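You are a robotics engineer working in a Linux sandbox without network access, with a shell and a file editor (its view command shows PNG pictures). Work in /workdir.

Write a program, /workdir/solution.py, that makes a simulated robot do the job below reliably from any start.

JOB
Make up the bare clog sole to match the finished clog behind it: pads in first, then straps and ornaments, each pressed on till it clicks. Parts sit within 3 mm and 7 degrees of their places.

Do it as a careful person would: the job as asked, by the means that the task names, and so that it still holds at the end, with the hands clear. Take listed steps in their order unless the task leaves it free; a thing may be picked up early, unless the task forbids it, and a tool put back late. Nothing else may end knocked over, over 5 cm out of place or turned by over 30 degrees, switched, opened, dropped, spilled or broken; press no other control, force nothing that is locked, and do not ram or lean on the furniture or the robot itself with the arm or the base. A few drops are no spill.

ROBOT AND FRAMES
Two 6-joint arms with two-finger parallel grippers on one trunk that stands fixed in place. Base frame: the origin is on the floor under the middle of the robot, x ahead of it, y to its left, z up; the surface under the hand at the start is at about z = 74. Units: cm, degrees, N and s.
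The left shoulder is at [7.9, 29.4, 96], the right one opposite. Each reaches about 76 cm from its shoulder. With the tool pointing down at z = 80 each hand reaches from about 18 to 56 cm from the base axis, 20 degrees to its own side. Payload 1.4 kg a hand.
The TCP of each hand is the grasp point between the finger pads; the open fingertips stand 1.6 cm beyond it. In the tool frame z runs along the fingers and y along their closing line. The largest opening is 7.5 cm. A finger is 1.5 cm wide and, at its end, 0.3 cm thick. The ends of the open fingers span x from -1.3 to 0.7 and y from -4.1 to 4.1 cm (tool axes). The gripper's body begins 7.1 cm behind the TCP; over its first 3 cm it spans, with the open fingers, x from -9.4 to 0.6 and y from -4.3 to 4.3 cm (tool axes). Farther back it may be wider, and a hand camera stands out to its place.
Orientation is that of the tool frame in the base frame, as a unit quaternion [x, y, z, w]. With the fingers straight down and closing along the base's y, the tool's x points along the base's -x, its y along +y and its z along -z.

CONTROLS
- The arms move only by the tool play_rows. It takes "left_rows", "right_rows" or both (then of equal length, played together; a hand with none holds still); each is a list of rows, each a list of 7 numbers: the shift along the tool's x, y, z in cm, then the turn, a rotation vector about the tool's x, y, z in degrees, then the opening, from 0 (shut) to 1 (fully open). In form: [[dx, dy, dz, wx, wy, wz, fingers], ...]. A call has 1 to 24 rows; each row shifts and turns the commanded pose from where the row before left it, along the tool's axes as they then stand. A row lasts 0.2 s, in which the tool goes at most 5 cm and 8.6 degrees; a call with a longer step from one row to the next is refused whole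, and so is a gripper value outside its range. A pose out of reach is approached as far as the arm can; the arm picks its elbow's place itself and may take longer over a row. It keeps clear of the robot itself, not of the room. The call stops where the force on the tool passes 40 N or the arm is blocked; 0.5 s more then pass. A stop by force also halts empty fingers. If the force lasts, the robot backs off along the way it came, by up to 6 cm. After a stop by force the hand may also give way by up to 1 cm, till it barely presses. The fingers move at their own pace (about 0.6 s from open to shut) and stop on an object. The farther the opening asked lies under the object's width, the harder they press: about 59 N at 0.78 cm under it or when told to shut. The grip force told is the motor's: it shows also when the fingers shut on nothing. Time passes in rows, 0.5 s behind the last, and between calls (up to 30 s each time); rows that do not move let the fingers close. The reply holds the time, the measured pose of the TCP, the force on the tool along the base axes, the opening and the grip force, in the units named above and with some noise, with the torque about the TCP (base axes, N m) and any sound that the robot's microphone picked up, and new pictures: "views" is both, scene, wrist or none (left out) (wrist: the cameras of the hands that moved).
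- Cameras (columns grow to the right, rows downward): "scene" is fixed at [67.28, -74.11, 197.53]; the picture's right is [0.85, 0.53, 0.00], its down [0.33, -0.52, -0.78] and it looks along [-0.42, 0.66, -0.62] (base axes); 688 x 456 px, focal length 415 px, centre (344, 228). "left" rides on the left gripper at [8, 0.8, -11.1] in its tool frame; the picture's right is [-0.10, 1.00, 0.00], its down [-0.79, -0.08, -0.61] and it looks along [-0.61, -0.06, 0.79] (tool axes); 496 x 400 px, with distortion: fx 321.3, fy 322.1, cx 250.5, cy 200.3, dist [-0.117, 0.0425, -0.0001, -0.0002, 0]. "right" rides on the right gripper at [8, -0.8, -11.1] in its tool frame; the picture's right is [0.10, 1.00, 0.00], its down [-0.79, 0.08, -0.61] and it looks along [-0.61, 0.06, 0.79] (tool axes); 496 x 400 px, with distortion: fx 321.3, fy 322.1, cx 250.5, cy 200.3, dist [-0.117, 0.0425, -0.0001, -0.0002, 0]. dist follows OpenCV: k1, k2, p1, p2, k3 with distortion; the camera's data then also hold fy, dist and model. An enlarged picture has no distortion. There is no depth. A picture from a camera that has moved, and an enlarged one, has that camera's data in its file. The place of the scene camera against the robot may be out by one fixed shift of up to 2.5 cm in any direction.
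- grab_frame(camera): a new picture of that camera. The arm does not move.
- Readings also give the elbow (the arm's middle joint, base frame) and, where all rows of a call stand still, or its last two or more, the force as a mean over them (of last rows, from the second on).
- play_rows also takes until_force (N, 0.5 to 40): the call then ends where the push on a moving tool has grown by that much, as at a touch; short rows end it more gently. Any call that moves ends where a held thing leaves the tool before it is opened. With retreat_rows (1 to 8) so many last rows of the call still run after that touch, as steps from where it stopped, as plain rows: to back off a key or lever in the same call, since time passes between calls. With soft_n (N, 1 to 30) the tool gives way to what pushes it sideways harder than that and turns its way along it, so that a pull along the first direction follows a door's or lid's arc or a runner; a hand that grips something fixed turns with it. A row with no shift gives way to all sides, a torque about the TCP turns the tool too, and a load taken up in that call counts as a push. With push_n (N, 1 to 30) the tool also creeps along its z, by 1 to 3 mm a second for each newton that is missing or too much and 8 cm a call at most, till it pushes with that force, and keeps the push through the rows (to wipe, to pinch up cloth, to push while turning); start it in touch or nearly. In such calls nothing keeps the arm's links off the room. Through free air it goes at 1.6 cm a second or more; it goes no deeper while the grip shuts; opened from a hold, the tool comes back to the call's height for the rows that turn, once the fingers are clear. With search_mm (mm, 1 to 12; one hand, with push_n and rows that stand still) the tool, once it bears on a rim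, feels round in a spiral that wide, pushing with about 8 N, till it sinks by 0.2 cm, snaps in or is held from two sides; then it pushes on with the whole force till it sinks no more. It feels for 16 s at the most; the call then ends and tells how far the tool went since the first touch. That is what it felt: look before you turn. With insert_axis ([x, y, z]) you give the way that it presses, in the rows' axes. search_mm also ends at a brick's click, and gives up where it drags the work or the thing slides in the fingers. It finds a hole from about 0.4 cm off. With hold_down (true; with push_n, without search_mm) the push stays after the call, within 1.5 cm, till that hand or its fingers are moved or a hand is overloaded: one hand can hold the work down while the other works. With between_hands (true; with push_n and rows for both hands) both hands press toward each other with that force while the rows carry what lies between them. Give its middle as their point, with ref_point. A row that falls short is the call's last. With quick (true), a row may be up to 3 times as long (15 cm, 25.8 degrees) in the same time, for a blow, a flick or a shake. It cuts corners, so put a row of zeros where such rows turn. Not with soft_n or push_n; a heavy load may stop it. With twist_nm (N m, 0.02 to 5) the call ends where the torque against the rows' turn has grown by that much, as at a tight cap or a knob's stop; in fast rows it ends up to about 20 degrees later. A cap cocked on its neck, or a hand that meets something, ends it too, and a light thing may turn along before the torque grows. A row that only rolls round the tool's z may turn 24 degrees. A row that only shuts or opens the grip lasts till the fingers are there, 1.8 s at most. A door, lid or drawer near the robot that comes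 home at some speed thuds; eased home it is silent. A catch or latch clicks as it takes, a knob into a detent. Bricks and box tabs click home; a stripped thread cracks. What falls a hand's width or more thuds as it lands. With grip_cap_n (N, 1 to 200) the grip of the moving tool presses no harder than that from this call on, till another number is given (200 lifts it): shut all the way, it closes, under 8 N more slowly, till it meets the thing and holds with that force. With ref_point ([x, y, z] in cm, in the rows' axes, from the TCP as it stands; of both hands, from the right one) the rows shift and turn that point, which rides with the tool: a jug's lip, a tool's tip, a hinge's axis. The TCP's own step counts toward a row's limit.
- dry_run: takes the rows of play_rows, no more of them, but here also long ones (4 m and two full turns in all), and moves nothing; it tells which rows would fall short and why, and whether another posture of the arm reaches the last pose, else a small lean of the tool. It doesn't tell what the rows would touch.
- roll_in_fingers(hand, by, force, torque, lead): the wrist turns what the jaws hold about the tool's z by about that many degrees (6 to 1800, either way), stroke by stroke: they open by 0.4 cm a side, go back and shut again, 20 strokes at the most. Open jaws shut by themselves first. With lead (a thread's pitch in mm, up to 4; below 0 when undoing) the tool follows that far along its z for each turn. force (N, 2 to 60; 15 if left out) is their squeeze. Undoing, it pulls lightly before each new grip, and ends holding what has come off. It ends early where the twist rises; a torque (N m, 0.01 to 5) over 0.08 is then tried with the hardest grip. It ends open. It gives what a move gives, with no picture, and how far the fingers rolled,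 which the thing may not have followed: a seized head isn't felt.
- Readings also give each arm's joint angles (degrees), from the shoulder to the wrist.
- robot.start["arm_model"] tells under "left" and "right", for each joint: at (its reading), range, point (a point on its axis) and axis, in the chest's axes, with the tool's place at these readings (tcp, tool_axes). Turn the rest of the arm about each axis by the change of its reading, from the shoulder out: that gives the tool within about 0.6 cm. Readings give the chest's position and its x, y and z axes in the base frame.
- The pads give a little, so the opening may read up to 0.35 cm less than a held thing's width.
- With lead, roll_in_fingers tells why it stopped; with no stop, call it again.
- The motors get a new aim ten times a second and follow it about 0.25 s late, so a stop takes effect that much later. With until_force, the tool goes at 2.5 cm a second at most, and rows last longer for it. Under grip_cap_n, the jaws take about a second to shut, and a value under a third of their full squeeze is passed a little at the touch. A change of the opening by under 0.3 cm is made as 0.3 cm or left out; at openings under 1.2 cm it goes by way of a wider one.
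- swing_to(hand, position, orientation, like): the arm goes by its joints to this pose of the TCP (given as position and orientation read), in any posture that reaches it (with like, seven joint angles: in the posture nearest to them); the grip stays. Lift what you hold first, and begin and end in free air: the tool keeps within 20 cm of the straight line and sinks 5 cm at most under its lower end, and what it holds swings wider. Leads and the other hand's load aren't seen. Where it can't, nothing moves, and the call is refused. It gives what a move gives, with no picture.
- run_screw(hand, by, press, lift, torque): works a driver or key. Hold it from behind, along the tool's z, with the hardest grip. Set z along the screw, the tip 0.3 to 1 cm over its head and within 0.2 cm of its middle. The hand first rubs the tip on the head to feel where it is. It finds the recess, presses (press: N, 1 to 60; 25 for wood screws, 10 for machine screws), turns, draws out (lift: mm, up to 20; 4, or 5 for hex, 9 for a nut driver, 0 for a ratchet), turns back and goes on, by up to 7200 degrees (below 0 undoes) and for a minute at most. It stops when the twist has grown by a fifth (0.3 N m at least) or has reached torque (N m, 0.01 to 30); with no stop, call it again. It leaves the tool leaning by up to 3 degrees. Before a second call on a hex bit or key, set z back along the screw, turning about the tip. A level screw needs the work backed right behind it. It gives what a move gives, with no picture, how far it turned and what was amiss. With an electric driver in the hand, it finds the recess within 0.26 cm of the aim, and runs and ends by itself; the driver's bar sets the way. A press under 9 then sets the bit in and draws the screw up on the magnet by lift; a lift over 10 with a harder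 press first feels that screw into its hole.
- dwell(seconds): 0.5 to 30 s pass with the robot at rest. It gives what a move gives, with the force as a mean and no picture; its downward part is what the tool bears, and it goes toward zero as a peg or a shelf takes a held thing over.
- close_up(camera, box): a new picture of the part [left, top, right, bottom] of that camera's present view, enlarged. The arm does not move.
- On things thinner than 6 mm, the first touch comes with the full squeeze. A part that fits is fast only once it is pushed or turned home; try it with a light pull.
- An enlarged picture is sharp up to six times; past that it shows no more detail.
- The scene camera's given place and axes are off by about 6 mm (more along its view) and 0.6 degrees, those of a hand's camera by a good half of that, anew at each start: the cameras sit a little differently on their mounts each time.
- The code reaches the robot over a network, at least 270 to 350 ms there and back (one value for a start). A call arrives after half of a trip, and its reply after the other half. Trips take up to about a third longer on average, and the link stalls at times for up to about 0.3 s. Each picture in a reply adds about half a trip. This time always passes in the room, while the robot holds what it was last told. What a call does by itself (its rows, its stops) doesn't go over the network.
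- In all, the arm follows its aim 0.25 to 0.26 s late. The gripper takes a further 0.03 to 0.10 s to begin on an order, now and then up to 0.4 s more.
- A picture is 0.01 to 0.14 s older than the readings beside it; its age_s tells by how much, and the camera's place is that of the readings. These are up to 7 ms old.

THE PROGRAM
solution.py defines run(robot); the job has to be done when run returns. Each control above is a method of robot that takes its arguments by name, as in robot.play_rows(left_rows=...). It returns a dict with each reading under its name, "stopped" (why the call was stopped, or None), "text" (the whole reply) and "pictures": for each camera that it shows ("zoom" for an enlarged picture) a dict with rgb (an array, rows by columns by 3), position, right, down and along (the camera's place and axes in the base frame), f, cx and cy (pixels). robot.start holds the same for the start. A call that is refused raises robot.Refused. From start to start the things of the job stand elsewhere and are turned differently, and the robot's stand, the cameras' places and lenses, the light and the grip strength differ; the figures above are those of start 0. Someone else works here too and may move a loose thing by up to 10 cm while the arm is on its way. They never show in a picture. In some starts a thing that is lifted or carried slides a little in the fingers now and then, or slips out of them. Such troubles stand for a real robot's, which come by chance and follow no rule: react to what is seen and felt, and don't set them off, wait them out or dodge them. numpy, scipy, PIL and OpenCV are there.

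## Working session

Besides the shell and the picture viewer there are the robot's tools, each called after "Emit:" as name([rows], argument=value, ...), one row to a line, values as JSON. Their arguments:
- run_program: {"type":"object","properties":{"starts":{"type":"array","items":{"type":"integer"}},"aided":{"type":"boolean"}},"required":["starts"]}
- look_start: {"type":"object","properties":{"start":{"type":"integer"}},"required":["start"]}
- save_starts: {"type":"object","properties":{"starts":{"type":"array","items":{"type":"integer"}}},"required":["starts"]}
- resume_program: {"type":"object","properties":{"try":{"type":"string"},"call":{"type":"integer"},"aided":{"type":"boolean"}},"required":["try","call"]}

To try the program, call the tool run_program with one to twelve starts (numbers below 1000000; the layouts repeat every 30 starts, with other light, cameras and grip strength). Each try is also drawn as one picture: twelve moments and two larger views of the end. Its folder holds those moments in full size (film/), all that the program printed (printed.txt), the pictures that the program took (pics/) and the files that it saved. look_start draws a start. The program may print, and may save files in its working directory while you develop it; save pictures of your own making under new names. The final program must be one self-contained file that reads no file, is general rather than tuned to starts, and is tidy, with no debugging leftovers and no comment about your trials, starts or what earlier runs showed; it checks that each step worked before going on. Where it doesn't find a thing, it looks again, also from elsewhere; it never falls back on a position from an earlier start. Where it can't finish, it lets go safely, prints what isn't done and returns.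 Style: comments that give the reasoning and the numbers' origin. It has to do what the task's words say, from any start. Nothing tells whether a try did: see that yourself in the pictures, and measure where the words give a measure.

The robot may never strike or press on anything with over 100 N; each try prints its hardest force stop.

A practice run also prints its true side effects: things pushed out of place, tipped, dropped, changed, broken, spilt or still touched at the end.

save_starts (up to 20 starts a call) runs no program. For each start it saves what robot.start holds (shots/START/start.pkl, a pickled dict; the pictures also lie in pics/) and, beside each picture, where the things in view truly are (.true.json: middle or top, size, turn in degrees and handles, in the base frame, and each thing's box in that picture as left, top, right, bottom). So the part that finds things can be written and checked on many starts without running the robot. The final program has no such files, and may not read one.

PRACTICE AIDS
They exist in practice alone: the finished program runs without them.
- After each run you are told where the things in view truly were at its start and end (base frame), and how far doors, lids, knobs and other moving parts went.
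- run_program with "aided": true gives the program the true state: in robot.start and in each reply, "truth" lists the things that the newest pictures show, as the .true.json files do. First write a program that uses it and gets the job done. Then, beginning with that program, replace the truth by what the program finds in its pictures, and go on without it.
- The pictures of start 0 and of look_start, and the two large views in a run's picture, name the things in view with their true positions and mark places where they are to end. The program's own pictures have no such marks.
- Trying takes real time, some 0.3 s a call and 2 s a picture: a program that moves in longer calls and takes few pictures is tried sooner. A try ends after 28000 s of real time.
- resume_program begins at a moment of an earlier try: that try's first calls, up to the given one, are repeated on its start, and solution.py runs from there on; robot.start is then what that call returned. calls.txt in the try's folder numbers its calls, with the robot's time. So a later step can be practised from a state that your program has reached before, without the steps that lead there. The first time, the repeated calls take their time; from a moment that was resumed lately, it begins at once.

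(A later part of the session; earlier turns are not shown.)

```bash
cd /workdir && cat src/e_find.py src/f_plan.py
```

```text
# ----------------------------------------------------------------------------- finding things

WORK_AREA = np.array([(12.0, -42.0), (88.0, 60.0)])      # what the two arms can reach of the bench
CLOSE_FIT = (0.5, 0.2, 1, 10), (12, 8, 5, 3, 2)          # spread and reaches for a found part in an enlarged picture


def fit_near(thing, shot, place, spread, reaches, others=()):
    """Refine a thing's pose from a guess in the base frame. The fit's `place` is the result there.

    The spread is given along the level, along the vertical, about the level and about the vertical.
    """
    to_camera, spread = inv(shot.camera), np.repeat(spread, (2, 1, 2, 1))
    fit = Fit(thing, [shot.sight(others=others)], to_camera @ place, to_camera, spread, reaches)
    fit.place = shot.camera @ fit.pose
    return fit


def search_sole(sole, shot):
    """Find the sole anywhere in a picture: match its shape from above, then fit the best matches."""
    cell, corner, half = 0.5, np.array([0.0, -45.0]), 30
    x, y = np.meshgrid(corner[0] + cell * np.arange(200), corner[1] + cell * np.arange(230))
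    points = apply(inv(shot.camera), np.stack([x, y, np.full_like(x, BENCH_Z + SOLE_HEIGHT)], -1))
    pixels = shot.view.project(points)
    seen = (shot.view.holds(pixels, 1) & (np.linalg.norm(points[..., :2], axis=-1) < 1.2 * points[..., 2])
            & (sample(shot.hidden(), pixels) == 0)).astype(np.float32)
    colours = sample(shot.view.rgb, pixels)
    wood, mat = likeness("wood", colours) * seen, likeness("mat", colours) * seen
    inner = np.zeros((2 * half + 1, 2 * half + 1), np.float32)
    cv2.fillPoly(inner, [np.round(SOLE_OUTLINE / cell + half).astype(np.int32)], 1)
    around = cv2.dilate(inner, cv2.getStructuringElement(cv2.MORPH_ELLIPSE, (9, 9))) - inner
    matches = []
    for yaw in range(0, 180, 6):
        spin = cv2.getRotationMatrix2D((half, half), -yaw, 1)
        inside, ring = (cv2.warpAffine(m, spin, m.shape) for m in (inner, around))
        for flip in (1, -1):     # wood inside and mat around count for it, their opposites against it
            match = (cv2.matchTemplate(2 * wood - seen, inside[::flip, ::flip].copy(), cv2.TM_CCORR)
                     + cv2.matchTemplate(mat - 1.5 * wood, ring[::flip, ::flip].copy(), cv2.TM_CCORR))
            _, value, _, spot = cv2.minMaxLoc(match)
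            matches.append((value, yaw + 90 - 90 * flip, corner + cell * (np.array(spot) + half)))
    best, tried = None, []
    for _, yaw, spot in sorted(matches, key=lambda m: -m[0]):
        if len(tried) < 5 and not any(abs(wrap(yaw - a)) < 15 and np.linalg.norm(spot - b) < 4 for a, b in tried):
            tried.append((yaw, spot))
            guess = shift(*spot, BENCH_Z + SOLE_HEIGHT) @ turn(z=yaw)
            fit = fit_near(sole, shot, guess, (3, 1.5, 3, 10), (12, 8, 6, 4, 3, 2))
            on_bench = fit.place[2, 3] < guess[2, 3] + 0.6 * RISER[2]      # and so not the finished clog
            if on_bench and fit.score > 0.75 and fit.count > (best.count if best else 80):
                best = fit
                if best.score > 0.9:
                    break
    return best


def colour_mask(shot, colour):
    """Where the picture has a colour, with stitches filled in and thin fringes taken away."""
    mask, block = (likeness(colour, shot.view.rgb) > 0.5).astype(np.uint8), np.ones((3, 3))
    return cv2.morphologyEx(cv2.morphologyEx(mask, cv2.MORPH_CLOSE, block), cv2.MORPH_OPEN, block)


def fit_part(part, shot, place, spread, reaches, others=()):
    """As fit_near. `merit` also asks that the colour just fills the outline; `shown` is the share in sight."""
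    fit = fit_near(part, shot, place, spread, reaches, others)
    free = 1 - shot.hidden(others, 1)
    drawn = part.solid.paint(shot.view, fit.pose, shot.view.blank())
    border = int(0.4 * shot.view.focal[0] / max(fit.pose[2, 3], 5)) + 1
    coloured = colour_mask(shot, part.colour) & free & cv2.dilate(drawn, np.ones((2 * border + 1,) * 2))
    inside = shot.view.holds(shot.view.project(apply(fit.pose, part.solid.points)), 0).mean()
    fit.shown = inside * (drawn & free).sum() / max(drawn.sum(), 1)
    face = part.paint_face(shot.view, fit.pose) & free
    fit.cover = (face & coloured).sum() / max((face | coloured & (1 - drawn)).sum(), 1)
    fit.merit = fit.score * fit.cover
    return fit


def fit_seated(part, sights):
    """A part's pose in its seat's frame, or None if it isn't near. A strap may lean by up to 30 degrees."""
    reaches = (10, 7, 5, 3, 2) if isinstance(part, Ornament) else (22, 16, 12, 8, 5, 3, 2)
    leans = (0, -12, 12, -24, 24) if isinstance(part, Strap) else (0,)
    # A wide search may be drawn off by the neighbours' edges, so a narrow one is made from the seat too.
    starts = [(reaches[-3:], 0)] + [(reaches, angle) for angle in leans]
    fit = max((Fit(part, sights, np.eye(4), np.eye(4), (0.5, 0.5, 0.5, 8, 8, 5), reach, turn(y=angle))
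               for reach, angle in starts), key=lambda fit: fit.count)
    # An empty seat scores under 0.3. More is asked of a pad, since no click vouches for it.
    return fit.pose if fit.score > (0.7 if isinstance(part, Pad) else 0.5) else None


def match_patch(part, shot, patch, floor, others):
    """The best fit of a part resting at height `floor` to a patch of its colour, or None.

    Every rest and heading is drawn over the patch; the two that cover it best are refined.
    """
    view, camera = shot.view, shot.camera
    to_camera, free = inv(camera), 1 - shot.hidden(others, 1)

    def drawn(place):
        return part.solid.paint(view, to_camera @ place, view.blank()) & free

    def ground(mask, z):
        moments = cv2.moments(mask)
        ray = camera[:3, :3] @ view.rays(np.array([moments["m10"], moments["m01"]]) / max(moments["m00"], 1))
        return camera[:3, 3] + ray * (z - camera[2, 3]) / min(ray[2], -0.05)

    guesses, area = [], np.count_nonzero(patch)
    # Upside down, a part covers what it does upright. An ornament is on its edge only after handling.
    for rest in part.rests[:2 if part.handled or isinstance(part, Strap) else 1]:
        middle = apply(rest, part.solid.points.mean(0))
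        spot = ground(patch, floor + middle[2])
        if not (WORK_AREA[0] < spot[:2]).all() or not (spot[:2] < WORK_AREA[1]).all():
            return None
        for yaw in range(0, part.symmetry if lean(rest) < 45 else 360, 15):
            place = shift(*spot) @ turn(z=yaw) @ shift(*-middle) @ rest
            mask = drawn(place)
            if not 0.15 < np.count_nonzero(mask) / area < 6:
                break
            place = shift(*(spot - ground(mask, spot[2]))) @ place
            mask = drawn(place)
            guesses.append((np.count_nonzero(mask & patch) / np.count_nonzero(mask | patch), place))
    fits = [fit_part(part, shot, place, (1, 0.15, 0.5, 15), (6, 4, 3, 2), others)
            for cover, place in sorted(guesses, key=lambda g: -g[0])[:2] if cover > 0.45]
    return max(fits, key=lambda fit: fit.merit, default=None)


def search_part(part, shot, floor, others=()):
    """Likely places of a part resting at height `floor`, best first. Known things (`others`) are left out."""
    mask = colour_mask(shot, part.colour) & (1 - shot.hidden(others, 1))
    count, labels, stats, _ = cv2.connectedComponentsWithStats(mask)
    fits = [match_patch(part, shot, (labels == i).astype(np.uint8), floor, others)
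            for i in range(1, count) if stats[i, 4] > 40]
    return sorted((fit for fit in fits if fit and fit.merit > 0.35 and fit.shown > 0.6), key=lambda fit: -fit.merit)


def fit_any_way_up(ornament, zoom, place, others):
    """Fit an ornament near a place. After a fall it may lie upside down, or stand on its edge, rolled by any angle."""
    def fits(place):
        if quarter_turns(place) != 1:
            return [fit_part(ornament, zoom, place, *CLOSE_FIT, others)]
        return [fit_part(ornament, zoom, place @ turn(z=roll), (0.5, 0.2, 6, 10), CLOSE_FIT[1], others)
                for roll in range(0, ornament.symmetry, 15)]

    found = [fit.place for fit in search_part(ornament, zoom, ornament.lowest(place), others)
             if np.linalg.norm((fit.place - place)[:2, 3]) < 1.5]
    best = max((fit for start in [place] + found for fit in fits(start)), key=lambda fit: fit.merit)
    best.place = best.place @ ornament.dome_side(zoom.view, best.pose)
    if quarter_turns(best.place) == 1:      # its roll makes no difference to a grip
        best.place = pose(turn(z=heading(best.place, 2)) @ ornament.rests[1], best.place[:3, 3])
    return best


# ----------------------------------------------------------------------------- planning

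HOVER = 2.5          # the last look before a grip or a fit is from this far above it
BACK_OUT = 3.0       # having let go, the fingers first draw back this far along their length


class Bench:
    """What is known to lie where."""

    def __init__(self):
        self.pads, self.straps, self.ornaments = make_parts()
        self.parts = self.pads + self.straps + self.ornaments
        self.sole = Sole(self.parts)
        self.pattern = []         # the riser and the finished clog on it
        self.mat = np.zeros((WORK_AREA[1] - WORK_AREA[0]).astype(int), np.uint8)      # 1 cm cells seen to be mat
        self.mat_outline = None
        # The plate that the arms stand on and the mast, as the scene camera shows them.
        self.robot = [Block(np.eye(4), (-20, -48, 80), (11, 48, 92)), Block(np.eye(4), (-20, -4, 80), (3, 4, 200))]
        # Things may be moved unseen, so hands travel above them all: at first above the finished clog.
        self.ceiling = BENCH_Z + RISER[2] + CLOG_HEIGHT

    def things(self, *without):
        return [t for t in [self.sole] + self.parts + self.pattern if t.pose is not None and t not in without]

    def known(self, *without):
        return [(thing, thing.pose) for thing in self.things(*without)]

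    def in_recess(self, part):
        """Whether it is a pad that lies near enough to its seat to have sunk in, at least on one side."""
        return isinstance(part, Pad) and np.linalg.norm((self.sole.pose @ part.seat - part.pose)[:2, 3]) < 1.5

    def joined_to(self, part, place):
        """What a part touches at a place. A strap is pressed through the ornament on it, so that is no obstacle."""
        if np.linalg.norm((self.sole.pose @ part.seat - place)[:3, 3]) > 2:
            return [self.sole] if place[2, 3] > BENCH_Z + 2 else []
        above = [ornament for ornament in self.ornaments if ornament.seated and ornament.strap is part]
        return [self.sole, getattr(part, "strap", None)] + above

    def loose(self):
        return [part for part in self.parts if not part.seated]

    def clearance(self, balls, *without):
        return min(gap_between(thing, balls) for thing in self.things(*without) + self.robot)

    def in_front(self, thing, place, shot):
        """The known things that may hide some of a thing at this place from the camera."""
        ends, eye = apply(place, thing.solid.points[::5]), shot.camera[:3, 3]
        ends = ends[ends[:, 2] > ends[:, 2].mean()]
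        points = np.vstack([eye + share * (ends - eye) for share in np.linspace(0.3, 0.97, 16)])
        return [(other, other.pose) for other in self.things(thing)
                if gap_between(other, np.c_[points, np.zeros(len(points))]) < 0]

    def note_mat(self, shot):
        cells = np.moveaxis(np.indices(self.mat.shape), 0, -1) + WORK_AREA[0] + 0.5
        points = apply(inv(shot.camera), np.dstack([cells, np.full(self.mat.shape, BENCH_Z)]))
        pixels = shot.view.project(points)
        seen = shot.view.holds(pixels) & (np.linalg.norm(points[..., :2], axis=-1) < points[..., 2])
        self.mat |= seen & (sample(colour_mask(shot, "mat") & (1 - shot.hidden()), pixels) > 0)
        cells = np.argwhere(cv2.erode(self.mat, np.ones((3, 3))))
        if len(cells):
            self.mat_outline = cv2.convexHull((cells + WORK_AREA[0] + 0.5).astype(np.float32))

    def beyond_mat(self, points):
        """How far the farthest of these points lies outside the mat. There stand other people's things."""
        return max((-cv2.pointPolygonTest(self.mat_outline, tuple(map(float, p[:2])), True) for p in points), default=0)


def part_balls(part):
    return np.c_[part.solid.points[::5], np.zeros(len(part.solid.points[::5]))]


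def grip_from_above(tilt, lowest, band):
    """Tool pose whose fingers close along y, reach down to `lowest`, and bear on a band of heights around x = 0."""
    tool = turn(y=-tilt) @ DOWN
    (z0, front, back0, _), (z1, _, back1, _) = Fingers.SECTIONS[:2]
    along, across = (k.ravel() for k in np.mgrid[0:1:30j, 0:1:15j])
    width = front - back0 - (back1 - back0) * along
    face = apply(tool, np.c_[front - across * width, 0 * along, z0 + (z1 - z0) * along])
    rise = lowest - face[:, 2].min()
    bearing = (face[:, 2] + rise > band[0]) & (face[:, 2] + rise < band[1])
    return shift(-np.average(face[bearing, 0], weights=width[bearing]), 0, rise) @ tool


class Grasp:
    """A way to hold a part: the tool's pose in the part's frame, the width held and the opening before."""

    def __init__(self, tool, width):
        self.tool, self.width, self.opening = tool, width, width and min(width + 1.6, FULL_OPENING)

    def spun(self, angle):
        return Grasp(turn(z=angle) @ self.tool, self.width)

    def centred(self, held):
        """Where a part that stood at `held` in the tool's frame is once the fingers have shut on it."""
        x, _, z, _, pitch, _ = unstep(held @ self.tool)
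        return step((x, 0, z, 0, pitch, 0)) @ inv(self.tool)


def top_grasps(part, tilt):
    """The grips for seating a part. They leave free as much of a pad or ornament as has to go in first."""
    if isinstance(part, Strap):      # across the crown, so that both feet are pushed alike
        tool = grip_from_above(tilt, part.height - 1.3, (part.height - 0.4, part.height))
        return [Grasp(turn(z=90) @ tool, part.width)]
    if isinstance(part, Pad):
        tool = grip_from_above(tilt, 0.42, (0, part.height))
        return [Grasp(tool, part.width), Grasp(turn(z=90) @ tool, part.length)]
    return [Grasp(turn(z=spin) @ grip_from_above(tilt, 0.22, (0, part.height)), part.width)
            for spin in range(0, part.symmetry, 30)]


def short_grasps(strap, tilt):
    """Grips across a strap short of its crown, which reach that much farther. They won't do for pressing it home."""
    return [Grasp(shift(0, -short, -0.1 * short ** 2) @ grasp.tool, grasp.width)
            for grasp in top_grasps(strap, tilt) for short in (0.8, 1.6)]


def lying_grasps(part, turns, facing, tilt):
    """Grips on a part that lies so many quarter turns from upright: on a strap's legs, or across an ornament."""
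    rest = part.rests[turns]
    if isinstance(part, Strap):
        tool = turn(z=facing) @ grip_from_above(tilt, 1.0, (0, 2))
        return [Grasp(inv(rest) @ shift(1.2, side * part.half_span) @ tool, 0.4) for side in (-1, 1)]
    x, _, z = apply(rest, (0, 0, part.height / 2))
    tool = shift(x) @ turn(z=facing) @ grip_from_above(tilt, max(z - 0.5, 0.15), (z - 0.4, z + 0.4))
    return [Grasp(inv(rest) @ tool, part.width)]


def nearly_at(part, rest):
    """A part tipped back from a rest by a third of the angle at which it would topple. Let go, it drops the rest."""
    points = apply(rest, part.solid.points)
    tipped = turn(y=np.degrees(np.arctan2(np.ptp(points[:, 0]) / 2, points[:, 2].mean())) / 3) @ rest
    return shift(z=-part.lowest(tipped)) @ tipped


class Move:
    """One arm takes a part and brings it to `to`: a pose in the sole's frame, or else one on the mat."""

    def __init__(self, kind, arm, grasp, to):
        self.kind, self.arm, self.grasp, self.to = kind, arm, grasp, to      # the kind is seat, carry or drag


def best_first(ways):
    return sorted((way for way in ways if way[0] < np.inf), key=lambda way: way[0])


class Planner:
    """Chooses the arm and the grip. The tool can only lean about its closing line, which keeps the
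    fingers flat on the part; leaning forwards adds up to 17 cm of reach, leaning back 7 cm near the robot."""

    # At the ends of this range the gripper's body or the camera is 2 cm above the mat. A strap is held higher up.
    TILTS = (-37, -30, -23, -16, -8, 0, 8, 16, 23, 30, 35, 39, 43, 47)
    STRAP_TILTS = TILTS + (52, 57)
    # To right a part, the tool swings through all of that range, which is nearly a quarter turn.
    RIGHTING_TILT = TILTS[-1]
    AWKWARD = 12.0            # the cost of a grip with the arm all but stretched
    EXTRA_MOVE = 4.0          # the cost of putting a part down and taking it up again

    def __init__(self, arms, bench):
        self.arms, self.bench = arms, bench
        self.failed = []      # (arm, pose) where moves with the present part went wrong; the next had better differ

    def cost(self, arm, part, place, grasp, slack=False):
        """How awkward it is to hold the part there, coming from above and backing out; infinite if impossible.

        A plan keeps margins in hand; with `slack`, as it is carried out, they may be used up.
        """
        tool, margin, least_gap = place @ grasp.tool, *((1.0, -0.3) if slack else (4.0, 0.15))
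        q, backed = arm.solve(tool, None, margin), tool @ shift(z=-BACK_OUT)
        around = [] if q is None else [arm.solve(at, q, margin) for at in (shift(z=HOVER) @ tool, backed)]
        if q is None or any(angles is None for angles in around):
            return np.inf
        elbow = min(map(arm.bend, around + [q]))      # a stretched arm is clumsy
        joined = self.bench.joined_to(part, place)
        # A part on the mat may be seen a few millimetres too high or low, but the hand goes by the part.
        raised = shift(z=0 if joined else BENCH_Z - part.lowest(place))
        balls = np.vstack([moved_balls(raised @ at, Fingers(grasp.opening).balls) for at in (tool, backed)])
        over_mat = (balls[:, 2] - BENCH_Z - balls[:, 3])[balls[:, 3] > 1].min()
        gap = min(self.bench.clearance(balls, part, *joined), over_mat - 1)
        if gap < least_gap:
            return np.inf
        outside = self.bench.beyond_mat(balls[(balls[:, 3] > 1.4) & (balls[:, 2] - balls[:, 3] < BENCH_Z + 7)])
        view = np.linspace(apply(shift(z=HOVER) @ tool, CAMERA_AT), apply(tool, (0, 0, TIP - 0.5)), 12)[1:-1]
        hidden = self.bench.clearance(np.c_[view, np.full(len(view), 0.3)], part, *joined) < 0
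        failures = sum(np.exp(-np.sum((difference(tool, at) / 15) ** 2)) for other, at in self.failed if other is arm)
        return ((max(55 - elbow, 0) / 12) ** 2 + (q[5] / 90) ** 2 + ((q[4] - 90) / 35) ** 2 + (180 - lean(tool)) / 20
                + 2 * max(1 - gap, 0) + max(outside - 2, 0) + 6 * hidden + 3 * failures)

    def cheapest(self, arm, part, place, grasp):
        """The cost and turn of the best of the part's like-looking headings."""
        return min((self.cost(arm, part, place @ turn(z=spin), grasp), spin) for spin in range(0, 360, part.symmetry))

    def ways_to_hold(self, part, place, tilts, grasps=top_grasps):
        """(cost, arm, grasp) for an upright part, the cheapest first. An oval held by its ends is apt to spin out."""
        return best_first((cost + grasp.width - part.width, arm, grasp.spun(spin))
                          for arm in self.arms for tilt in tilts for grasp in grasps(part, tilt)
                          for cost, spin in [self.cheapest(arm, part, place, grasp)])

    def ways_to_take_lying(self, part, place, facings=(180,), tilts=(RIGHTING_TILT,)):
        grasps = [grasp for facing in facings for tilt in tilts
                  for grasp in lying_grasps(part, quarter_turns(place), facing, tilt)]
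        return best_first((self.cost(arm, part, place, grasp), arm, grasp) for arm in self.arms for grasp in grasps)

    def ways_to_touch(self, part, point, tilts):
        """Ways to set the shut fingertips on a point of a part. With the camera turned aside they reach farthest."""
        ways = []
        for arm in self.arms:
            for tilt, yaw in ((a, b) for a in tilts for b in (0, -45, 45, -90, 90)):
                tool = turn(z=arm.bearing(point)) @ turn(y=-tilt) @ turn(z=yaw) @ DOWN
                grasp = Grasp(inv(part.pose) @ shift(*(point - Fingers.lowest(tool))) @ tool, 0)
                ways.append((self.cost(arm, part, part.pose, grasp), arm, grasp))
        return best_first(ways)

    def for_pressing(self, ways):
        """A leaning tool sees the seat badly and can't press hard, so here its lean counts for more."""
        return best_first((cost + ((180 - lean(grasp.tool)) / 19) ** 3, arm, grasp) for cost, arm, grasp in ways)

    def ways_to_seat(self, part):
        return self.for_pressing(self.ways_to_hold(part, self.bench.sole.pose @ part.seat, self.TILTS))

    def straight_home(self, part, place, seatings):
        """The cost and the best single move from there to the part's seat."""
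        best = (np.inf, None)
        for cost, arm, grasp in seatings:
            if cost < best[0]:
                more, spin = self.cheapest(arm, part, place, grasp)
                if cost + more < best[0]:
                    best = (cost + more, Move("seat", arm, grasp.spun(spin), part.seat @ turn(z=-spin)))
        return best

    def to_the_mat(self, part, start, ways, rest, onward):
        """The cost and the best move to a free spot of the mat, `onward` being the cost of going on from there."""
        sole, best, usable = self.bench.sole, (np.inf, None), 0
        spots = [start] + [np.array((x, y)) for x in range(24, 60, 4) for y in range(-24, 44, 4)]

        def detour(spot):       # beyond 42 cm from its shoulder an arm has to stretch
            stretch = max(np.linalg.norm(spot - ways[0][1].points[0, :2]) - 42, 0)
            return np.linalg.norm(spot - start) / 20 + np.linalg.norm(spot - sole.pose[:2, 3]) / 40 + stretch / 6

        for spot in sorted(spots, key=detour) if ways else []:
            if self.bench.clearance(np.array([(*spot, BENCH_Z + 1, 0)]), part) < 4:
                continue
            options = []
            for yaw in range(0, 360, 30):
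                place = shift(*spot, BENCH_Z) @ turn(z=yaw) @ rest
                balls = moved_balls(place, part_balls(part))
                if self.bench.clearance(balls, part) > 2.5 and self.bench.beyond_mat(balls[::4]) < 0:
                    options += [(cost + self.cost(arm, part, place, grasp), Move("carry", arm, grasp, place))
                                for cost, arm, grasp in ways[:3]]
            options = [(cost + detour(spot) + onward(move.to), move)
                       for cost, move in sorted(options, key=lambda option: option[0])[:6] if cost < np.inf]
            best = min([best] + options, key=lambda option: option[0])
            usable += any(cost < np.inf for cost, _ in options)
            if usable == 8:
                break
        return best

    def way_to_drag(self, part):
        """A move that drags a flat part over the mat, under the fingertips, to where it is easier to take."""
        def trouble(place):
            holds = self.ways_to_hold(part, place, self.TILTS[1::2])
            return (min([way[0] for way in holds] + [30])
                    + min(np.linalg.norm((place[:3, 3] - arm.points[0])[:2]) for arm in self.arms) / 2)

        best = (trouble(part.pose) - 1, None)
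        near = (-max(part.width / 2 - 1.2, 0), 0, part.height)      # 1.2 inside its near edge, so that it trails
        ways = self.ways_to_touch(part, part.pose[:3, 3] + near, self.STRAP_TILTS)
        for direction in range(0, 360, 20):
            usable = ways[:8]
            for length in range(2, 13, 2):
                place = shift(*rot((0, 0, direction)) @ (length, 0, 0)) @ part.pose
                balls = moved_balls(place, part_balls(part))
                usable = [way for way in usable if self.cost(way[1], part, place, way[2]) < np.inf]
                if not usable or self.bench.clearance(balls, part) < 1 or self.bench.beyond_mat([place[:3, 3]]) > 3:
                    break
                if length % 4 == 0 or length == 2:
                    cost, arm, grasp = usable[0]
                    option = (trouble(place) + (cost - ways[0][0]) / 2 + length / 5, Move("drag", arm, grasp, place))
                    best = min(best, option, key=lambda option: option[0])
        return best[1]

    def way_to_right(self, part, home_from):
        """A move that takes a lying part a quarter turn nearer to upright, or to where that is easier."""
        def least(ways):
            return ways[0][0] if ways else np.inf

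        def onward(place):
            return least(self.ways_to_take_lying(part, place)) if quarter_turns(place) else home_from(place)

        def any_ways(place):
            return self.ways_to_take_lying(part, place, (0, 180), self.TILTS)

        turns, start = quarter_turns(part.pose), part.pose[:2, 3]
        if turns == 2:      # upside down, it can be tipped towards any of its like-looking sides
            part.pose = min((part.pose @ turn(z=spin) for spin in range(0, 360, part.symmetry)),
                            key=lambda place: min(onward(place), self.AWKWARD + least(any_ways(place))))
        ways, rest = self.ways_to_take_lying(part, part.pose), part.rests[turns - 1]
        tipped = nearly_at(part, rest)
        _, move = self.to_the_mat(part, start, ways, tipped, lambda place: min(onward(place @ inv(tipped) @ rest), 40))
        if not move or least(ways) > self.AWKWARD:      # little room or reach to right it: lay it elsewhere first
            move = self.to_the_mat(part, start, any_ways(part.pose), part.rests[turns], onward)[1] or move
        return move

    def next_move(self, part):
        start, seatings = part.pose[:2, 3], self.ways_to_seat(part)
        if not seatings:
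            raise Setback("no arm reaches its seat")

        def home_from(place):
            return self.straight_home(part, place, seatings[:4])[0]

        if quarter_turns(part.pose):
            move = self.way_to_right(part, home_from)
        else:
            cost, move = self.straight_home(part, part.pose, seatings)
            if cost > seatings[0][0] + self.EXTRA_MOVE + 2:      # it may be better to hand it on by way of the mat
                strap = isinstance(part, Strap)
                ways = self.ways_to_hold(part, part.pose, self.STRAP_TILTS if strap else self.TILTS)
                awkward = not ways or ways[0][0] > self.AWKWARD
                if awkward and strap:
                    ways = self.ways_to_hold(part, part.pose, self.STRAP_TILTS, short_grasps) or ways
                relay_cost, relay = self.to_the_mat(part, start, ways, np.eye(4), home_from)
                move = relay if relay_cost + self.EXTRA_MOVE / 2 < cost else move
                if awkward and not strap:
                    move = self.way_to_drag(part) or move
        if not move:
            raise Setback("no arm reaches it")
        return move

    def way_out(self, arm):
        """A move that puts down what the arm holds, standing or lying as it now hangs."""
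        part, place = arm.part, arm.tool() @ arm.held
        ways = [(0, arm, Grasp(inv(arm.held), arm.gap))]
        rests = [*part.rests, *(nearly_at(part, rest) for rest in part.rests[:-1])]
        for rest in sorted(rests, key=lambda rest: abs(lean(rest) - lean(place))):
            _, move = self.to_the_mat(part, place[:2, 3], ways, rest, lambda place: 0)
            if move:
                return move
        raise Setback("there is nowhere to put it down")
```

```bash
cd /workdir && cat src/c_models.py x22.py t95.py dev.py hooks.py
```

```text
# ----------------------------------------------------------------------------- the clog
# All sizes were measured by fitting these same models to close-ups taken from several sides.

BENCH_Z = 74.0
SOLE_HEIGHT, CLOG_HEIGHT = 3.4, 9.6
RISER = (28.0, 12.5, 4.0)          # the block that the finished clog stands on
PLAY = 0.05                        # between a part and the wall of its slot or recess
# The sole's frame lies in its flat top, x towards the toe.
SOLE_OUTLINE = np.array([
    (12.68, 0.26), (12.58, 1.45), (12.27, 2.17), (11.71, 2.75), (10.44, 3.56), (9.06, 4.15), (7.7, 4.47),
    (4.93, 4.84), (3.64, 4.68), (1.89, 4.31), (-1.39, 3.42), (-3.0, 3.03), (-5.34, 3.04), (-6.94, 2.97),
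    (-8.53, 2.83), (-10.45, 2.31), (-11.28, 1.94), (-12.01, 1.41), (-12.33, 0.79), (-12.43, -0.1),
    (-12.34, -0.99), (-11.96, -1.68), (-11.33, -2.16), (-9.78, -2.83), (-8.74, -3.16), (-7.46, -3.36),
    (-6.17, -3.49), (-2.97, -3.65), (-0.24, -4.23), (1.63, -4.57), (3.31, -4.81), (5.0, -4.9),
    (7.54, -4.34), (8.97, -3.91), (10.58, -3.1), (11.79, -2.21), (12.24, -1.68), (12.58, -0.97)])
LYING = shift(z=1.0) @ turn(y=90)  # a strap on its side, its crown towards x


def level_rim(outline, z, gap, hole=False):
    """Points along a closed anticlockwise outline, and at each the direction away from the material."""
    points, ahead = along_line(np.vstack([outline, outline[:1]]), gap)
    outward = ahead[:, ::-1] * ((-1, 1) if hole else (1, -1))
    return np.c_[points, np.full(len(points), z)], np.c_[outward, np.zeros(len(points))]


def faces_camera(points, outward, seen_at):
    return (unit(inv(seen_at)[:3, 3] - points) * outward).sum(1)


class Part:
    """A loose part. Its frame lies in the middle of its underside, z up."""

    rests = (np.eye(4),)              # the ways in which it can lie on a level surface, a quarter turn apart
    depth = 0.0                       # how far it goes in, from the first touch to its seat
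    caught = 0.0                      # once it has sunk this far, it has found the hole
    risen = 0.3                       # seen this far above its seat, it has come loose

    def __init__(self, name, colour, solid, seat, symmetry):
        self.name, self.colour, self.solid = name, colour, solid
        self.seat = seat              # its place in the sole's frame
        self.symmetry = symmetry      # a turn about z after which it looks the same
        self.height = solid.points[:, 2].max()
        self.boxes = [(solid.points.min(0), solid.points.max(0))]
        self.pose = None              # where it is known to be, in the base frame
        self.last = None              # where it was before it went missing
        self.rim = None               # the edge of its top
        self.handled = False          # once it has been in the fingers, it may turn up on the sole too
        self.seated = self.done = False

    def lose(self, spot):
        self.pose, self.last, self.seated, self.done = None, spot[:2], False, False

    def lowest(self, place):
        return apply(place, self.solid.points)[:, 2].min()

    def paint(self, view, seen_at, mask):
        return self.solid.paint(view, seen_at, mask)

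    def paint_face(self, view, seen_at):
        """Mask of what of it always shows its colour."""
        return self.solid.paint(view, seen_at, view.blank())

    def look_for(self, cues, seen_at):
        cues.floor = self.depth + 0.1 if self.seated else -np.inf
        cues.outline(self.solid, seen_at, self.colour)


class Pad(Part):
    """An oval 0.8 thick. In the finished clog it stands 0.2 to 0.3 proud of the sole."""

    depth, caught = 0.6, 0.28

    def __init__(self, name, length, width, x, y):
        self.edge = ellipse(length / 2, width / 2)
        super().__init__(name, "pad", Solid.prism(self.edge, [(0, 1), (0.8, 1)]), shift(x, y, -self.depth), 180)
        self.length, self.width, self.rim = length, width, level_rim(self.edge, 0.8, 0.2)

    def holes(self):
        return [self.edge + PLAY * unit(self.edge) + self.seat[:2, 3]]

    def look_for(self, cues, seen_at):
        """Besides the outline, the near edge of its top, which is lighter than its side."""
        super().look_for(cues, seen_at)
        points, outward = self.rim
        near = faces_camera(points, outward, seen_at) > 0.1
        cues.rim(points[near], outward[near], seen_at, "pad")


class Strap(Part):
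    """A rigid arch, 2 wide (x) and 0.4 thick: two straight legs under a slightly squared half ellipse."""

    rests = (np.eye(4), LYING)
    width, depth, caught = 2.0, 1.0, 0.5
    risen = 0.08                      # resting on its catches it is 0.13 too high, and it is seen to 0.05

    def __init__(self, colour, half_span, leg, rise, x, y):
        self.half_span, self.leg, self.rise = half_span, leg, rise
        middle, outward = self.arch(np.linspace(0, 180, 25))
        middle = np.vstack([(half_span, 0), (half_span, 0.17), middle, (-half_span, 0.17), (-half_span, 0)])
        outward = np.vstack([(1, 0), (1, 0), outward, (-1, 0), (-1, 0)])
        section = np.array([(1, .155), (.955, .2), (-.955, .2), (-1, .155),
                            (-1, -.155), (-.955, -.2), (.955, -.2), (1, -.155)])
        taper = np.r_[0.5, np.ones(len(middle) - 2), 0.5]      # the feet are chamfered
        rings = [np.c_[section[:, 0], m + k * section[:, 1:] * o] for m, o, k in zip(middle, outward, taper)]
        super().__init__(colour + " strap", colour, Solid(rings), shift(x, y, -self.depth), 180)
        # The brass stud for an ornament, and its washer.
        self.stud = Solid.prism(ellipse(0.3, 0.3, 12),
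                                [(self.height, 2), (self.height + 0.1, 1), (self.height + 0.55, 1)])
        self.boxes[0][1][2] += 0.55
        self.rim = level_rim(ellipse(0.3, 0.3), self.height + 0.55, 0.2)
        # Two rows of 25 stitches, 0.75 to either side and evenly spread over the arch's angle.
        middle, outward = self.arch(np.linspace(5, 175, 25))
        self.stitches = np.vstack([np.c_[np.full(25, side), middle + 0.22 * outward] for side in (-0.752, 0.752)])
        self.stitch_normals = np.tile(np.c_[np.zeros(25), outward], (2, 1))

    def arch(self, angles):
        """Points (y, z) on the arch's middle line, and its outward normals."""
        cos, sin, power = np.cos(np.radians(angles)), np.maximum(np.sin(np.radians(angles)), 1e-9), 0.82
        return (np.c_[self.half_span * cos, self.leg + self.rise * sin ** power],
                unit(np.c_[self.rise * power * sin ** (power - 1) * cos, self.half_span * sin]))

    def holes(self):
        corners = np.array([(1, 1), (-1, 1), (-1, -1), (1, -1)]) * (1 + PLAY, 0.2 + PLAY)
        return [corners + self.seat[:2, 3] + (0, side * self.half_span) for side in (-1, 1)]

    def paint(self, view, seen_at, mask):
        return self.stud.paint(view, seen_at, super().paint(view, seen_at, mask))

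    def look_for(self, cues, seen_at):
        others = cues.hidden
        cues.hidden = others | cv2.dilate(self.stud.paint(cues.view, seen_at, cues.view.blank()), np.ones((5, 5)))
        super().look_for(cues, seen_at)
        seen = apply(seen_at, self.stitches)
        # Stitches count once the outline has settled, if they face the camera and show as separate specks.
        if cues.reach <= 4 and cues.view.focal[0] / seen_at[2, 3] > 22:
            facing = (unit(seen) * (self.stitch_normals @ seen_at[:3, :3].T)).sum(1) < -0.3
            cues.dots(self.stitches[facing], cues.view.project(seen[facing]))
        cues.hidden = others


class Ornament(Part):
    """A button with a low dome on top and a socket for a strap's stud below."""

    depth, caught = 0.5, 0.25
    TOP, DOME, SOCKET = 0.9, 0.485, 0.335      # its height, and the radii of dome and socket
    OVER = shift(z=TOP) @ turn(x=180)          # swaps its two faces

    def __init__(self, name, colour, edge, width, symmetry):
        super().__init__(name, colour, Solid.prism(edge, [(0, 1), (self.TOP, 1)]), None, symmetry)
        self.width, self.strap = width, None
        self.rests = (np.eye(4), shift(z=width / 2) @ turn(y=90), self.OVER @ turn(z=180))
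        self.rim, self.face = level_rim(edge, self.TOP, 0.1), Solid.prism(edge, [(self.TOP - 0.05, 1), (self.TOP, 1)])
        self.dome = level_rim(ellipse(self.DOME, self.DOME), self.TOP, 0.2, hole=True)

    def seen_face(self, seen_at):
        """The step that makes a top of the face that the camera sees."""
        return np.eye(4) if inv(seen_at)[2, 3] > self.TOP / 2 else self.OVER

    @staticmethod
    def on_edge(view, seen_at):
        return abs(view.up @ seen_at[:3, 2]) < 0.7

    def paint_face(self, view, seen_at):
        face = self.solid if self.on_edge(view, seen_at) else self.face
        return face.paint(view, seen_at @ self.seen_face(seen_at), view.blank())

    def look_for(self, cues, seen_at):
        """Lying flat, only its upper face shows well: that is brighter than its sides and its dome."""
        (points, outward), from_below = self.rim, self.seen_face(seen_at) is self.OVER
        points, on_edge = points * (1, 1, not from_below), self.on_edge(cues.view, seen_at)
        near = faces_camera(points, outward, seen_at) > 0
        cues.rim(points[near], outward[near], seen_at, "bright", plain=not on_edge)
        if on_edge:
            cues.outline(self.solid, seen_at, "bright")
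        else:
            cues.rim(points[~near], outward[~near], seen_at, "bright", plain=False)
        if not on_edge and not from_below:
            cues.rim(*self.dome, seen_at, "bright", noise=2.0)

    def dome_side(self, view, seen_at):
        """The step that puts its dome where a picture has it; none if its face is seen too much aslant.

        The contrast on the socket's rim is at most 1.3 times that on the dome's rim where the face
        has the dome, and over 5 times where it has the socket.
        """
        def contrast(radius):
            inner, outer = (sample(view.rgb, view.project(apply(seen_at @ face @ shift(z=self.TOP), ring)))
                            for ring in (np.c_[ellipse(r, r), np.zeros(48)] for r in (radius - 0.05, radius + 0.05)))
            return np.median(np.linalg.norm(inner - outer, axis=1))

        face = self.seen_face(seen_at)
        if abs(unit(inv(seen_at)[:3, 3])[2]) < 0.45:
            return np.eye(4)
        return face @ self.OVER if contrast(self.SOCKET) > 2.5 * contrast(self.DOME) else face


def make_parts():
    """The pads, the straps from the lowest to the highest, and the ornaments."""
    angle = np.linspace(0, 2 * np.pi, 72, endpoint=False)
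    petals = ellipse(1, 1, 72) * (1.158 + 0.34 * np.abs(np.sin(3 * angle)))[:, None]
    pads = [Pad("long pad", 6.2, 4.0, 5.343, 0.087), Pad("round pad", 5.0, 4.2, -7.885, -0.212)]
    straps = [Strap("yellow", 2.983, 1.44, 2.25, 8.746, 0.16), Strap("red", 3.995, 1.5, 3.285, 4.944, 0.0),
              Strap("blue", 3.355, 1.58, 4.41, 1.144, -0.22)]
    ornaments = [Ornament("brass ornament", "yellow", ellipse(0.855, 0.855, 32), 1.7, 30) for _ in range(2)]
    return pads, straps, ornaments + [Ornament("flower ornament", "white", petals, 2.7, 60)]


class Sole:
    """A sole with whatever is already seated on it."""

    def __init__(self, parts):
        self.parts = parts
        self.pose = None
        self.solid = Solid.prism(SOLE_OUTLINE, [(-SOLE_HEIGHT, 1), (0, 1)])
        self.boxes = [(np.array([x0, -y, -SOLE_HEIGHT]), np.array([x1, y, 0]))
                      for x0, x1, y in ((-12.5, -1.5, 3.7), (-1.5, 10, 4.9), (10, 12.7, 3.6))]
        self.outline = level_rim(SOLE_OUTLINE, 0, 0.4)
        self.rims = {part: [np.concatenate(k) for k in zip(*(level_rim(h, 0, 0.25, True) for h in part.holes()))]
                     for part in parts if not isinstance(part, Ornament)}

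    def bears(self, place):
        return cv2.pointPolygonTest(SOLE_OUTLINE.astype(np.float32), tuple((inv(self.pose) @ place)[:2, 3]), False) > 0

    def put(self, place):
        self.pose = place
        for part in self.parts:
            if part.seated:
                part.pose = place @ part.seat

    def paint(self, view, seen_at, mask):
        return self.solid.paint(view, seen_at, mask)

    def look_for(self, cues, seen_at):
        others, covered = cues.hidden, cues.view.blank()
        standing = [part for part in self.parts if part.seated and not isinstance(part, Pad)]
        # Ornaments hide straps, and a strap those that are farther from the camera.
        for part in sorted(standing, key=lambda part: (isinstance(part, Strap),
                                                       np.linalg.norm(apply(seen_at @ part.seat, (0, 0, 3))))):
            if isinstance(part, Strap) and part.done:
                cues.seat = part.seat
                part.look_for(cues, seen_at @ part.seat)
                cues.seat, cues.floor = np.eye(4), -np.inf
            cues.hidden = others | cv2.dilate(part.paint(cues.view, seen_at @ part.seat, covered), np.ones((7, 7)))
        cues.rim(*self.outline, seen_at, "wood", noise=1.5)
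        for part, rim in self.rims.items():
            if not part.seated:
                cues.rim(*rim, seen_at, "wood")
        cues.hidden = others


# experiment: turn two ornaments upside down first, then do the job
_mk = Job.fit_all
def _fit_all(job):
    b = job.bench; good = Ornament.dome_side
    for o in b.ornaments: job.find_parts(o)
    def bad(s, view, at):
        return np.eye(4) if abs(unit(inv(at)[:3, 3])[2]) < 0.45 else good(s, view, at) @ s.OVER
    Ornament.dome_side = bad
    for o in b.ornaments[1:]:
        o.pose = o.pose @ o.OVER
        def go():
            job.free_hands(); job.find_parts(o)
            if quarter_turns(o.pose) == 0: return True
            move = job.planner.next_move(o); job.pick(o, move); job.put_down(move)
        job.persist('FLIP', go, 8)
        print('flipped', o.name); o.lose(o.pose[:3, 3])
        Ornament.dome_side = good; job.find_parts(o); print('turns', quarter_turns(o.pose)); Ornament.dome_side = bad
    Ornament.dome_side = good
    _mk(job)
Job.fit_all = _fit_all
exec(open('replay.py').read().split("if __name__")[0])
exec(open('x21.py').read())
import io, contextlib
OUT = []
def _cu(r, s, shot, part, place):
    OUT.append((run_, DEV.n, part.name, place, [(DEV.replies[n][2]['pictures'][k], x.camera, x.hidden(margin=0)) for x, n, k in ((shot, DEV.n - 1, shot.arm.side), (r, DEV.n, 'zoom'))])) if quarter_turns(place) == 1 and isinstance(part, Ornament) else 0
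hook(Survey, 'close_up', _cu)
for run_ in sys.argv[1:]:
    DEV.replies = []
    with contextlib.redirect_stdout(io.StringIO()): replay(run_)
    print(run_, len(OUT))
pickle.dump(OUT, open('/tmp/edge.pkl', 'wb'))


# ============================== dev harness (not part of the final program)
import pickle, time, traceback, os, sys
np.set_printoptions(suppress=True, linewidth=200, precision=2)
class DEV:
    replies = []; fits = []; n = 0; truth = {}; job = None; t = 0; replay = False
class Rec:
    def __init__(s, robot):
        s.robot = robot; s.start = robot.start; s.Refused = getattr(robot, 'Refused', Exception); s.keep('start', {}, robot.start)
    def keep(s, name, kw, r):
        d = dict(r); DEV.t = r.get('time_s', DEV.t)
        if r.get('truth'):
            for nm in {t['name'] for t in r['truth']}: DEV.truth[nm] = [t for t in r['truth'] if t['name'] == nm]
            DEV.fresh = {t['name'] for t in r['truth']}
        DEV.n = len(DEV.replies)
        if not DEV.replay:
            d['pictures'] = {k: {**p, 'rgb': cv2.imencode('.png', p['rgb'], [16, 1])[1]} for k, p in (r.get('pictures') or {}).items()}
        DEV.replies.append((name, kw, d))
        if name != 'start':
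            for l in r.get('text', '').split('\n'):
                if l and not l.startswith(('left_', 'right_', 'time', 'chest', 'left joints', 'right joints', 'stops so far')) and name == 'play_rows': say('   TEXT', l[:200])
    def __getattr__(s, name):
        def call(**kw):
            r = getattr(s.robot, name)(**kw); s.keep(name, kw, r); return r
        return call
LOG = []
def say(*a):
    LOG.append('[%d %.0fs] ' % (DEV.n, DEV.t) + ' '.join(str(x) for x in a))
    if DEV.replay: print(LOG[-1])
TN = {'long pad': 'long clog pad', 'round pad': 'round clog pad', 'yellow strap': 'yellow clog strap', 'red strap': 'red clog strap', 'blue strap': 'blue clog strap'}
def centre(thing, place):
    if isinstance(thing, Sole): return apply(place, (0, 0, -1.7))
    return apply(place, (0, 0, (thing.height + .55) / 2 if isinstance(thing, Strap) else .45 if isinstance(thing, Ornament) else .4))
def vs_truth(thing, place):
    nm = 'bare clog sole' if isinstance(thing, Sole) else TN.get(thing.name, thing.name); c = centre(thing, place)
    if nm not in DEV.truth: return ''
    t = min(DEV.truth[nm], key=lambda t: np.linalg.norm(c - t['centre']))
    return 'vs truth%s %s yaw %.1f/%s tilt %s' % ('' if nm in DEV.fresh else '(old)', c - t['centre'], heading(place), t['yaw'], t['tilt'])
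_fit_near = fit_near
def fit_near(thing, shot, place, spread, reaches, others=()):
    f = _fit_near(thing, shot, place, spread, reaches, others); DEV.fits.append((DEV.n, thing, shot, f, shot.hidden(others) if DEV.replay else None)) if DEV.replay else None
    return f
def hook(cls, name, after=None, before=None):
    old = getattr(cls, name) if not isinstance(cls, dict) else cls[name]
    def new(*a, **k):
        if before: before(*a, **k)
        r = old(*a, **k)
        if after: after(r, *a, **k)
        return r
    if isinstance(cls, dict): cls[name] = new
    else: setattr(cls, name, new)
_run = run
def run(robot):
    t0 = time.process_time()
    try: _run(Rec(robot))
    except Exception: say('EXC', traceback.format_exc()[-1500:]); print('EXC', traceback.format_exc()[-600:])
    if not DEV.replay:
        pickle.dump(DEV.replies, open('replies.pkl', 'wb')); open('log.txt', 'w').write('\n'.join(LOG))
    print('cpu %.0f' % (time.process_time() - t0))
def dbg(thing, shot, fit):
    if DEV.replay: DEV.fits.append((DEV.n, thing, shot, fit, shot.hidden()))
class Hybrid:
    """recorded replies up to call n, then the live robot"""
    def __init__(s, robot, run, n):
        s.R = pickle.load(open('/workdir/runs/%s/replies.pkl' % run, 'rb'))[:n + 1]; s.i = 0; s.robot = robot; s.start = s.dec(s.R[0][2]); s.Refused = robot.Refused
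    def dec(s, r): return {**r, 'pictures': {k: {**p, 'rgb': cv2.imdecode(p['rgb'], 1)} for k, p in r['pictures'].items()}}
    def __getattr__(s, name):
        def call(**kw):
            s.i += 1
            if s.i < len(s.R):
                assert s.R[s.i][0] == name, ('DIVERGED', s.i, name)
                if s.i == len(s.R) - 1 and getattr(DEV, 'cut', None): DEV.cut_now = True
                return s.dec(s.R[s.i][2])
            return getattr(s.robot, name)(**kw)
        return call
def resume(run_, n):
    global run
    inner = run
    def run(robot): inner(Hybrid(robot, run_, n))
def snap(name, shot): cv2.imwrite(name + '.png', np.clip(shot.view.rgb[..., ::-1], 0, 255).astype(np.uint8))
def _cal(r, arms, sightings, ff):
    say('calib miss %.2f' % r[1], 'n', len(sightings), 'scores', [round(f.score, 2) for _, f in sightings], 'fing', [round(f.score, 2) for _, f in ff], vs_truth(DEV.job.bench.sole, r[0]))
    for a in arms: say('   ', a.side, a.offsets, a.foot, unstep(inv(a.given_mount) @ a.mount))
hook(globals(), 'calibrate', _cal)
hook(Survey, '__init__', lambda r, s, robot: setattr(DEV, 'job', s))
hook(Survey, 'read_pattern', lambda r, s: say('PATTERN', s.bench.pattern[0].pose[:3, 3], '%.1f' % heading(s.bench.pattern[0].pose), [(o.name[:3], o.strap.name[:3], round(float(heading(o.seat)), 1)) for o in s.bench.ornaments]))
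hook(Survey, 'confirm', lambda r, s, part, shot, place: say('  confirm', part.name, place[:3, 3], 'REJECTED' if r is None else 'lean %.0f ' % lean(r) + vs_truth(part, r)))
hook(Survey, 'find_parts', lambda r, s, wanted: s.missing() and say('find_parts missing', [p.name for p in s.missing()]))
hook(Survey, 'find_sole', lambda r, s: say('find_sole', s.bench.sole.pose[:3, 3], '%.1f' % heading(s.bench.sole.pose)))
hook(Survey, 'has_gone', lambda r, s, thing, colour, shot: r and say('GONE', getattr(thing, 'name', 'sole')))
hook(Planner, 'next_move', lambda m, s, part: say('MOVE', part.name, part.pose[:2, 3], 'lean %.0f' % lean(part.pose), m.arm.side, 'tilt %.0f' % (180 - lean(part.pose @ m.grasp.tool)), 'width', m.grasp.width, 'home' if m.kind == 'seat' else m.kind + ' to %s lean %.0f' % (m.to[:2, 3], lean(m.to))))
hook(Job, 'see_held', lambda r, s, arm, *a: say('  held gap %.2f' % arm.gap, unstep(arm.held @ DEV.grasp.tool), 'score %.2f' % r.score, vs_truth(arm.part, arm.tool() @ arm.held)))
hook(Job, 'feel_height', lambda r, s, arm, part, *a: say('  felt z %.2f seen %.2f' % (part.pose[2, 3], DEV.z0)), lambda s, arm, part, *a: setattr(DEV, 'z0', part.pose[2, 3]))
hook(Job, 'come_over', before=lambda s, part, move, *a: setattr(DEV, 'grasp', move.grasp))
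hook(Job, 'see_sole', lambda r, s, *a, **k: say('  sole', s.bench.sole.pose[:3, 3], '%.1f score %.2f' % (heading(s.bench.sole.pose), DEV.lastfit.score), vs_truth(s.bench.sole, s.bench.sole.pose)))
hook(Job, 'offset', lambda r, s, arm, seat: say('    off', r, 'load %.1f' % arm.load))
hook(Job, 'feel_in', lambda r, s, arm, seat: say('IN', arm.part.name, r, 'steps', DEV.n - DEV.n0), lambda s, arm, seat: setattr(DEV, 'n0', DEV.n))
DEV.allfits = []
hook(Fit, '__init__', lambda r, s, *a, **k: DEV.allfits.append(s))
def _fs(r, part, sights):
    f = max(DEV.allfits, key=lambda f: f.count)
    say('MEASURE', part.name, None if r is None else unstep(r), 'score %.2f' % f.score, 'n', f.count, 'off %.2f' % (9 if r is None else np.linalg.norm(apply(r, (0, 0, part.height)) - (0, 0, part.height))))
hook(globals(), "fit_seated", _fs, lambda *a: DEV.allfits.clear())
hook(Arm, 'play', lambda r, arm, *a, **k: (arm.adrift or 3 < arm.strain and abs(arm.load) < 6 and len(a[0]) == 1) and say('   STRAIN %.1f load %.1f' % (arm.strain, arm.load), 'ADRIFT' if arm.adrift else ''))
hook(Job, 'let_go', before=lambda s, arm, opening: say('  let go, load %.1f gap %.2f' % (arm.load, arm.gap)))
hook(Fit, '__init__', lambda r, s, *a, **k: setattr(DEV, 'lastfit', s))
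hook(Arm, 'touch_down', lambda r, arm, far: say('  touch_down', r, 'load %.1f' % arm.load, 'clicked' if arm.clicked else ''))
hook(Arm, "settle_at", lambda r, arm, goal: say("  settle", r, "steps", DEV.n - DEV.n2, difference(arm.tool(), goal)), lambda *a: setattr(DEV, "n2", DEV.n))
def _press(r, arm, point, hardest):
    say('PRESS', [round(d[arm.side + '_wrist_force'][2]) for nm, _, d in DEV.replies[DEV.n1 + 1:]], 'CLICK' if arm.clicked else 'no click', 'STOPPED' if arm.stopped else '')
hook(Arm, 'press', _press, lambda *a: setattr(DEV, 'n1', DEV.n))
_print = print
def print(*a):
    if not DEV.replay: _print('[%d]' % DEV.n, *a)
    LOG.append('[%d %.0fs] PRINT ' % (DEV.n, DEV.t) + ' '.join(str(x) for x in a))
    if DEV.replay: _print(LOG[-1])
def say(*a):
    LOG.append('[%d %.0fs] ' % (DEV.n, DEV.t) + ' '.join(str(x) for x in a))
    if DEV.replay: _print(LOG[-1])
hook(Arm, 'set_fingers', lambda r, arm, o: o == 0 and say('  gripped gap %.2f of %.2f' % (arm.gap, DEV.grasp.width if hasattr(DEV, 'grasp') else 0)))
hook(Job, 'touch', before=lambda s, arm, part, grasp: say('TOUCH', arm.side, 'tilt %.0f' % (180 - lean(part.pose @ grasp.tool)), 'q', arm.q))
hook(Job, 'lift_off', lambda r, s, arm, g: say('LIFT off ok'))
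```

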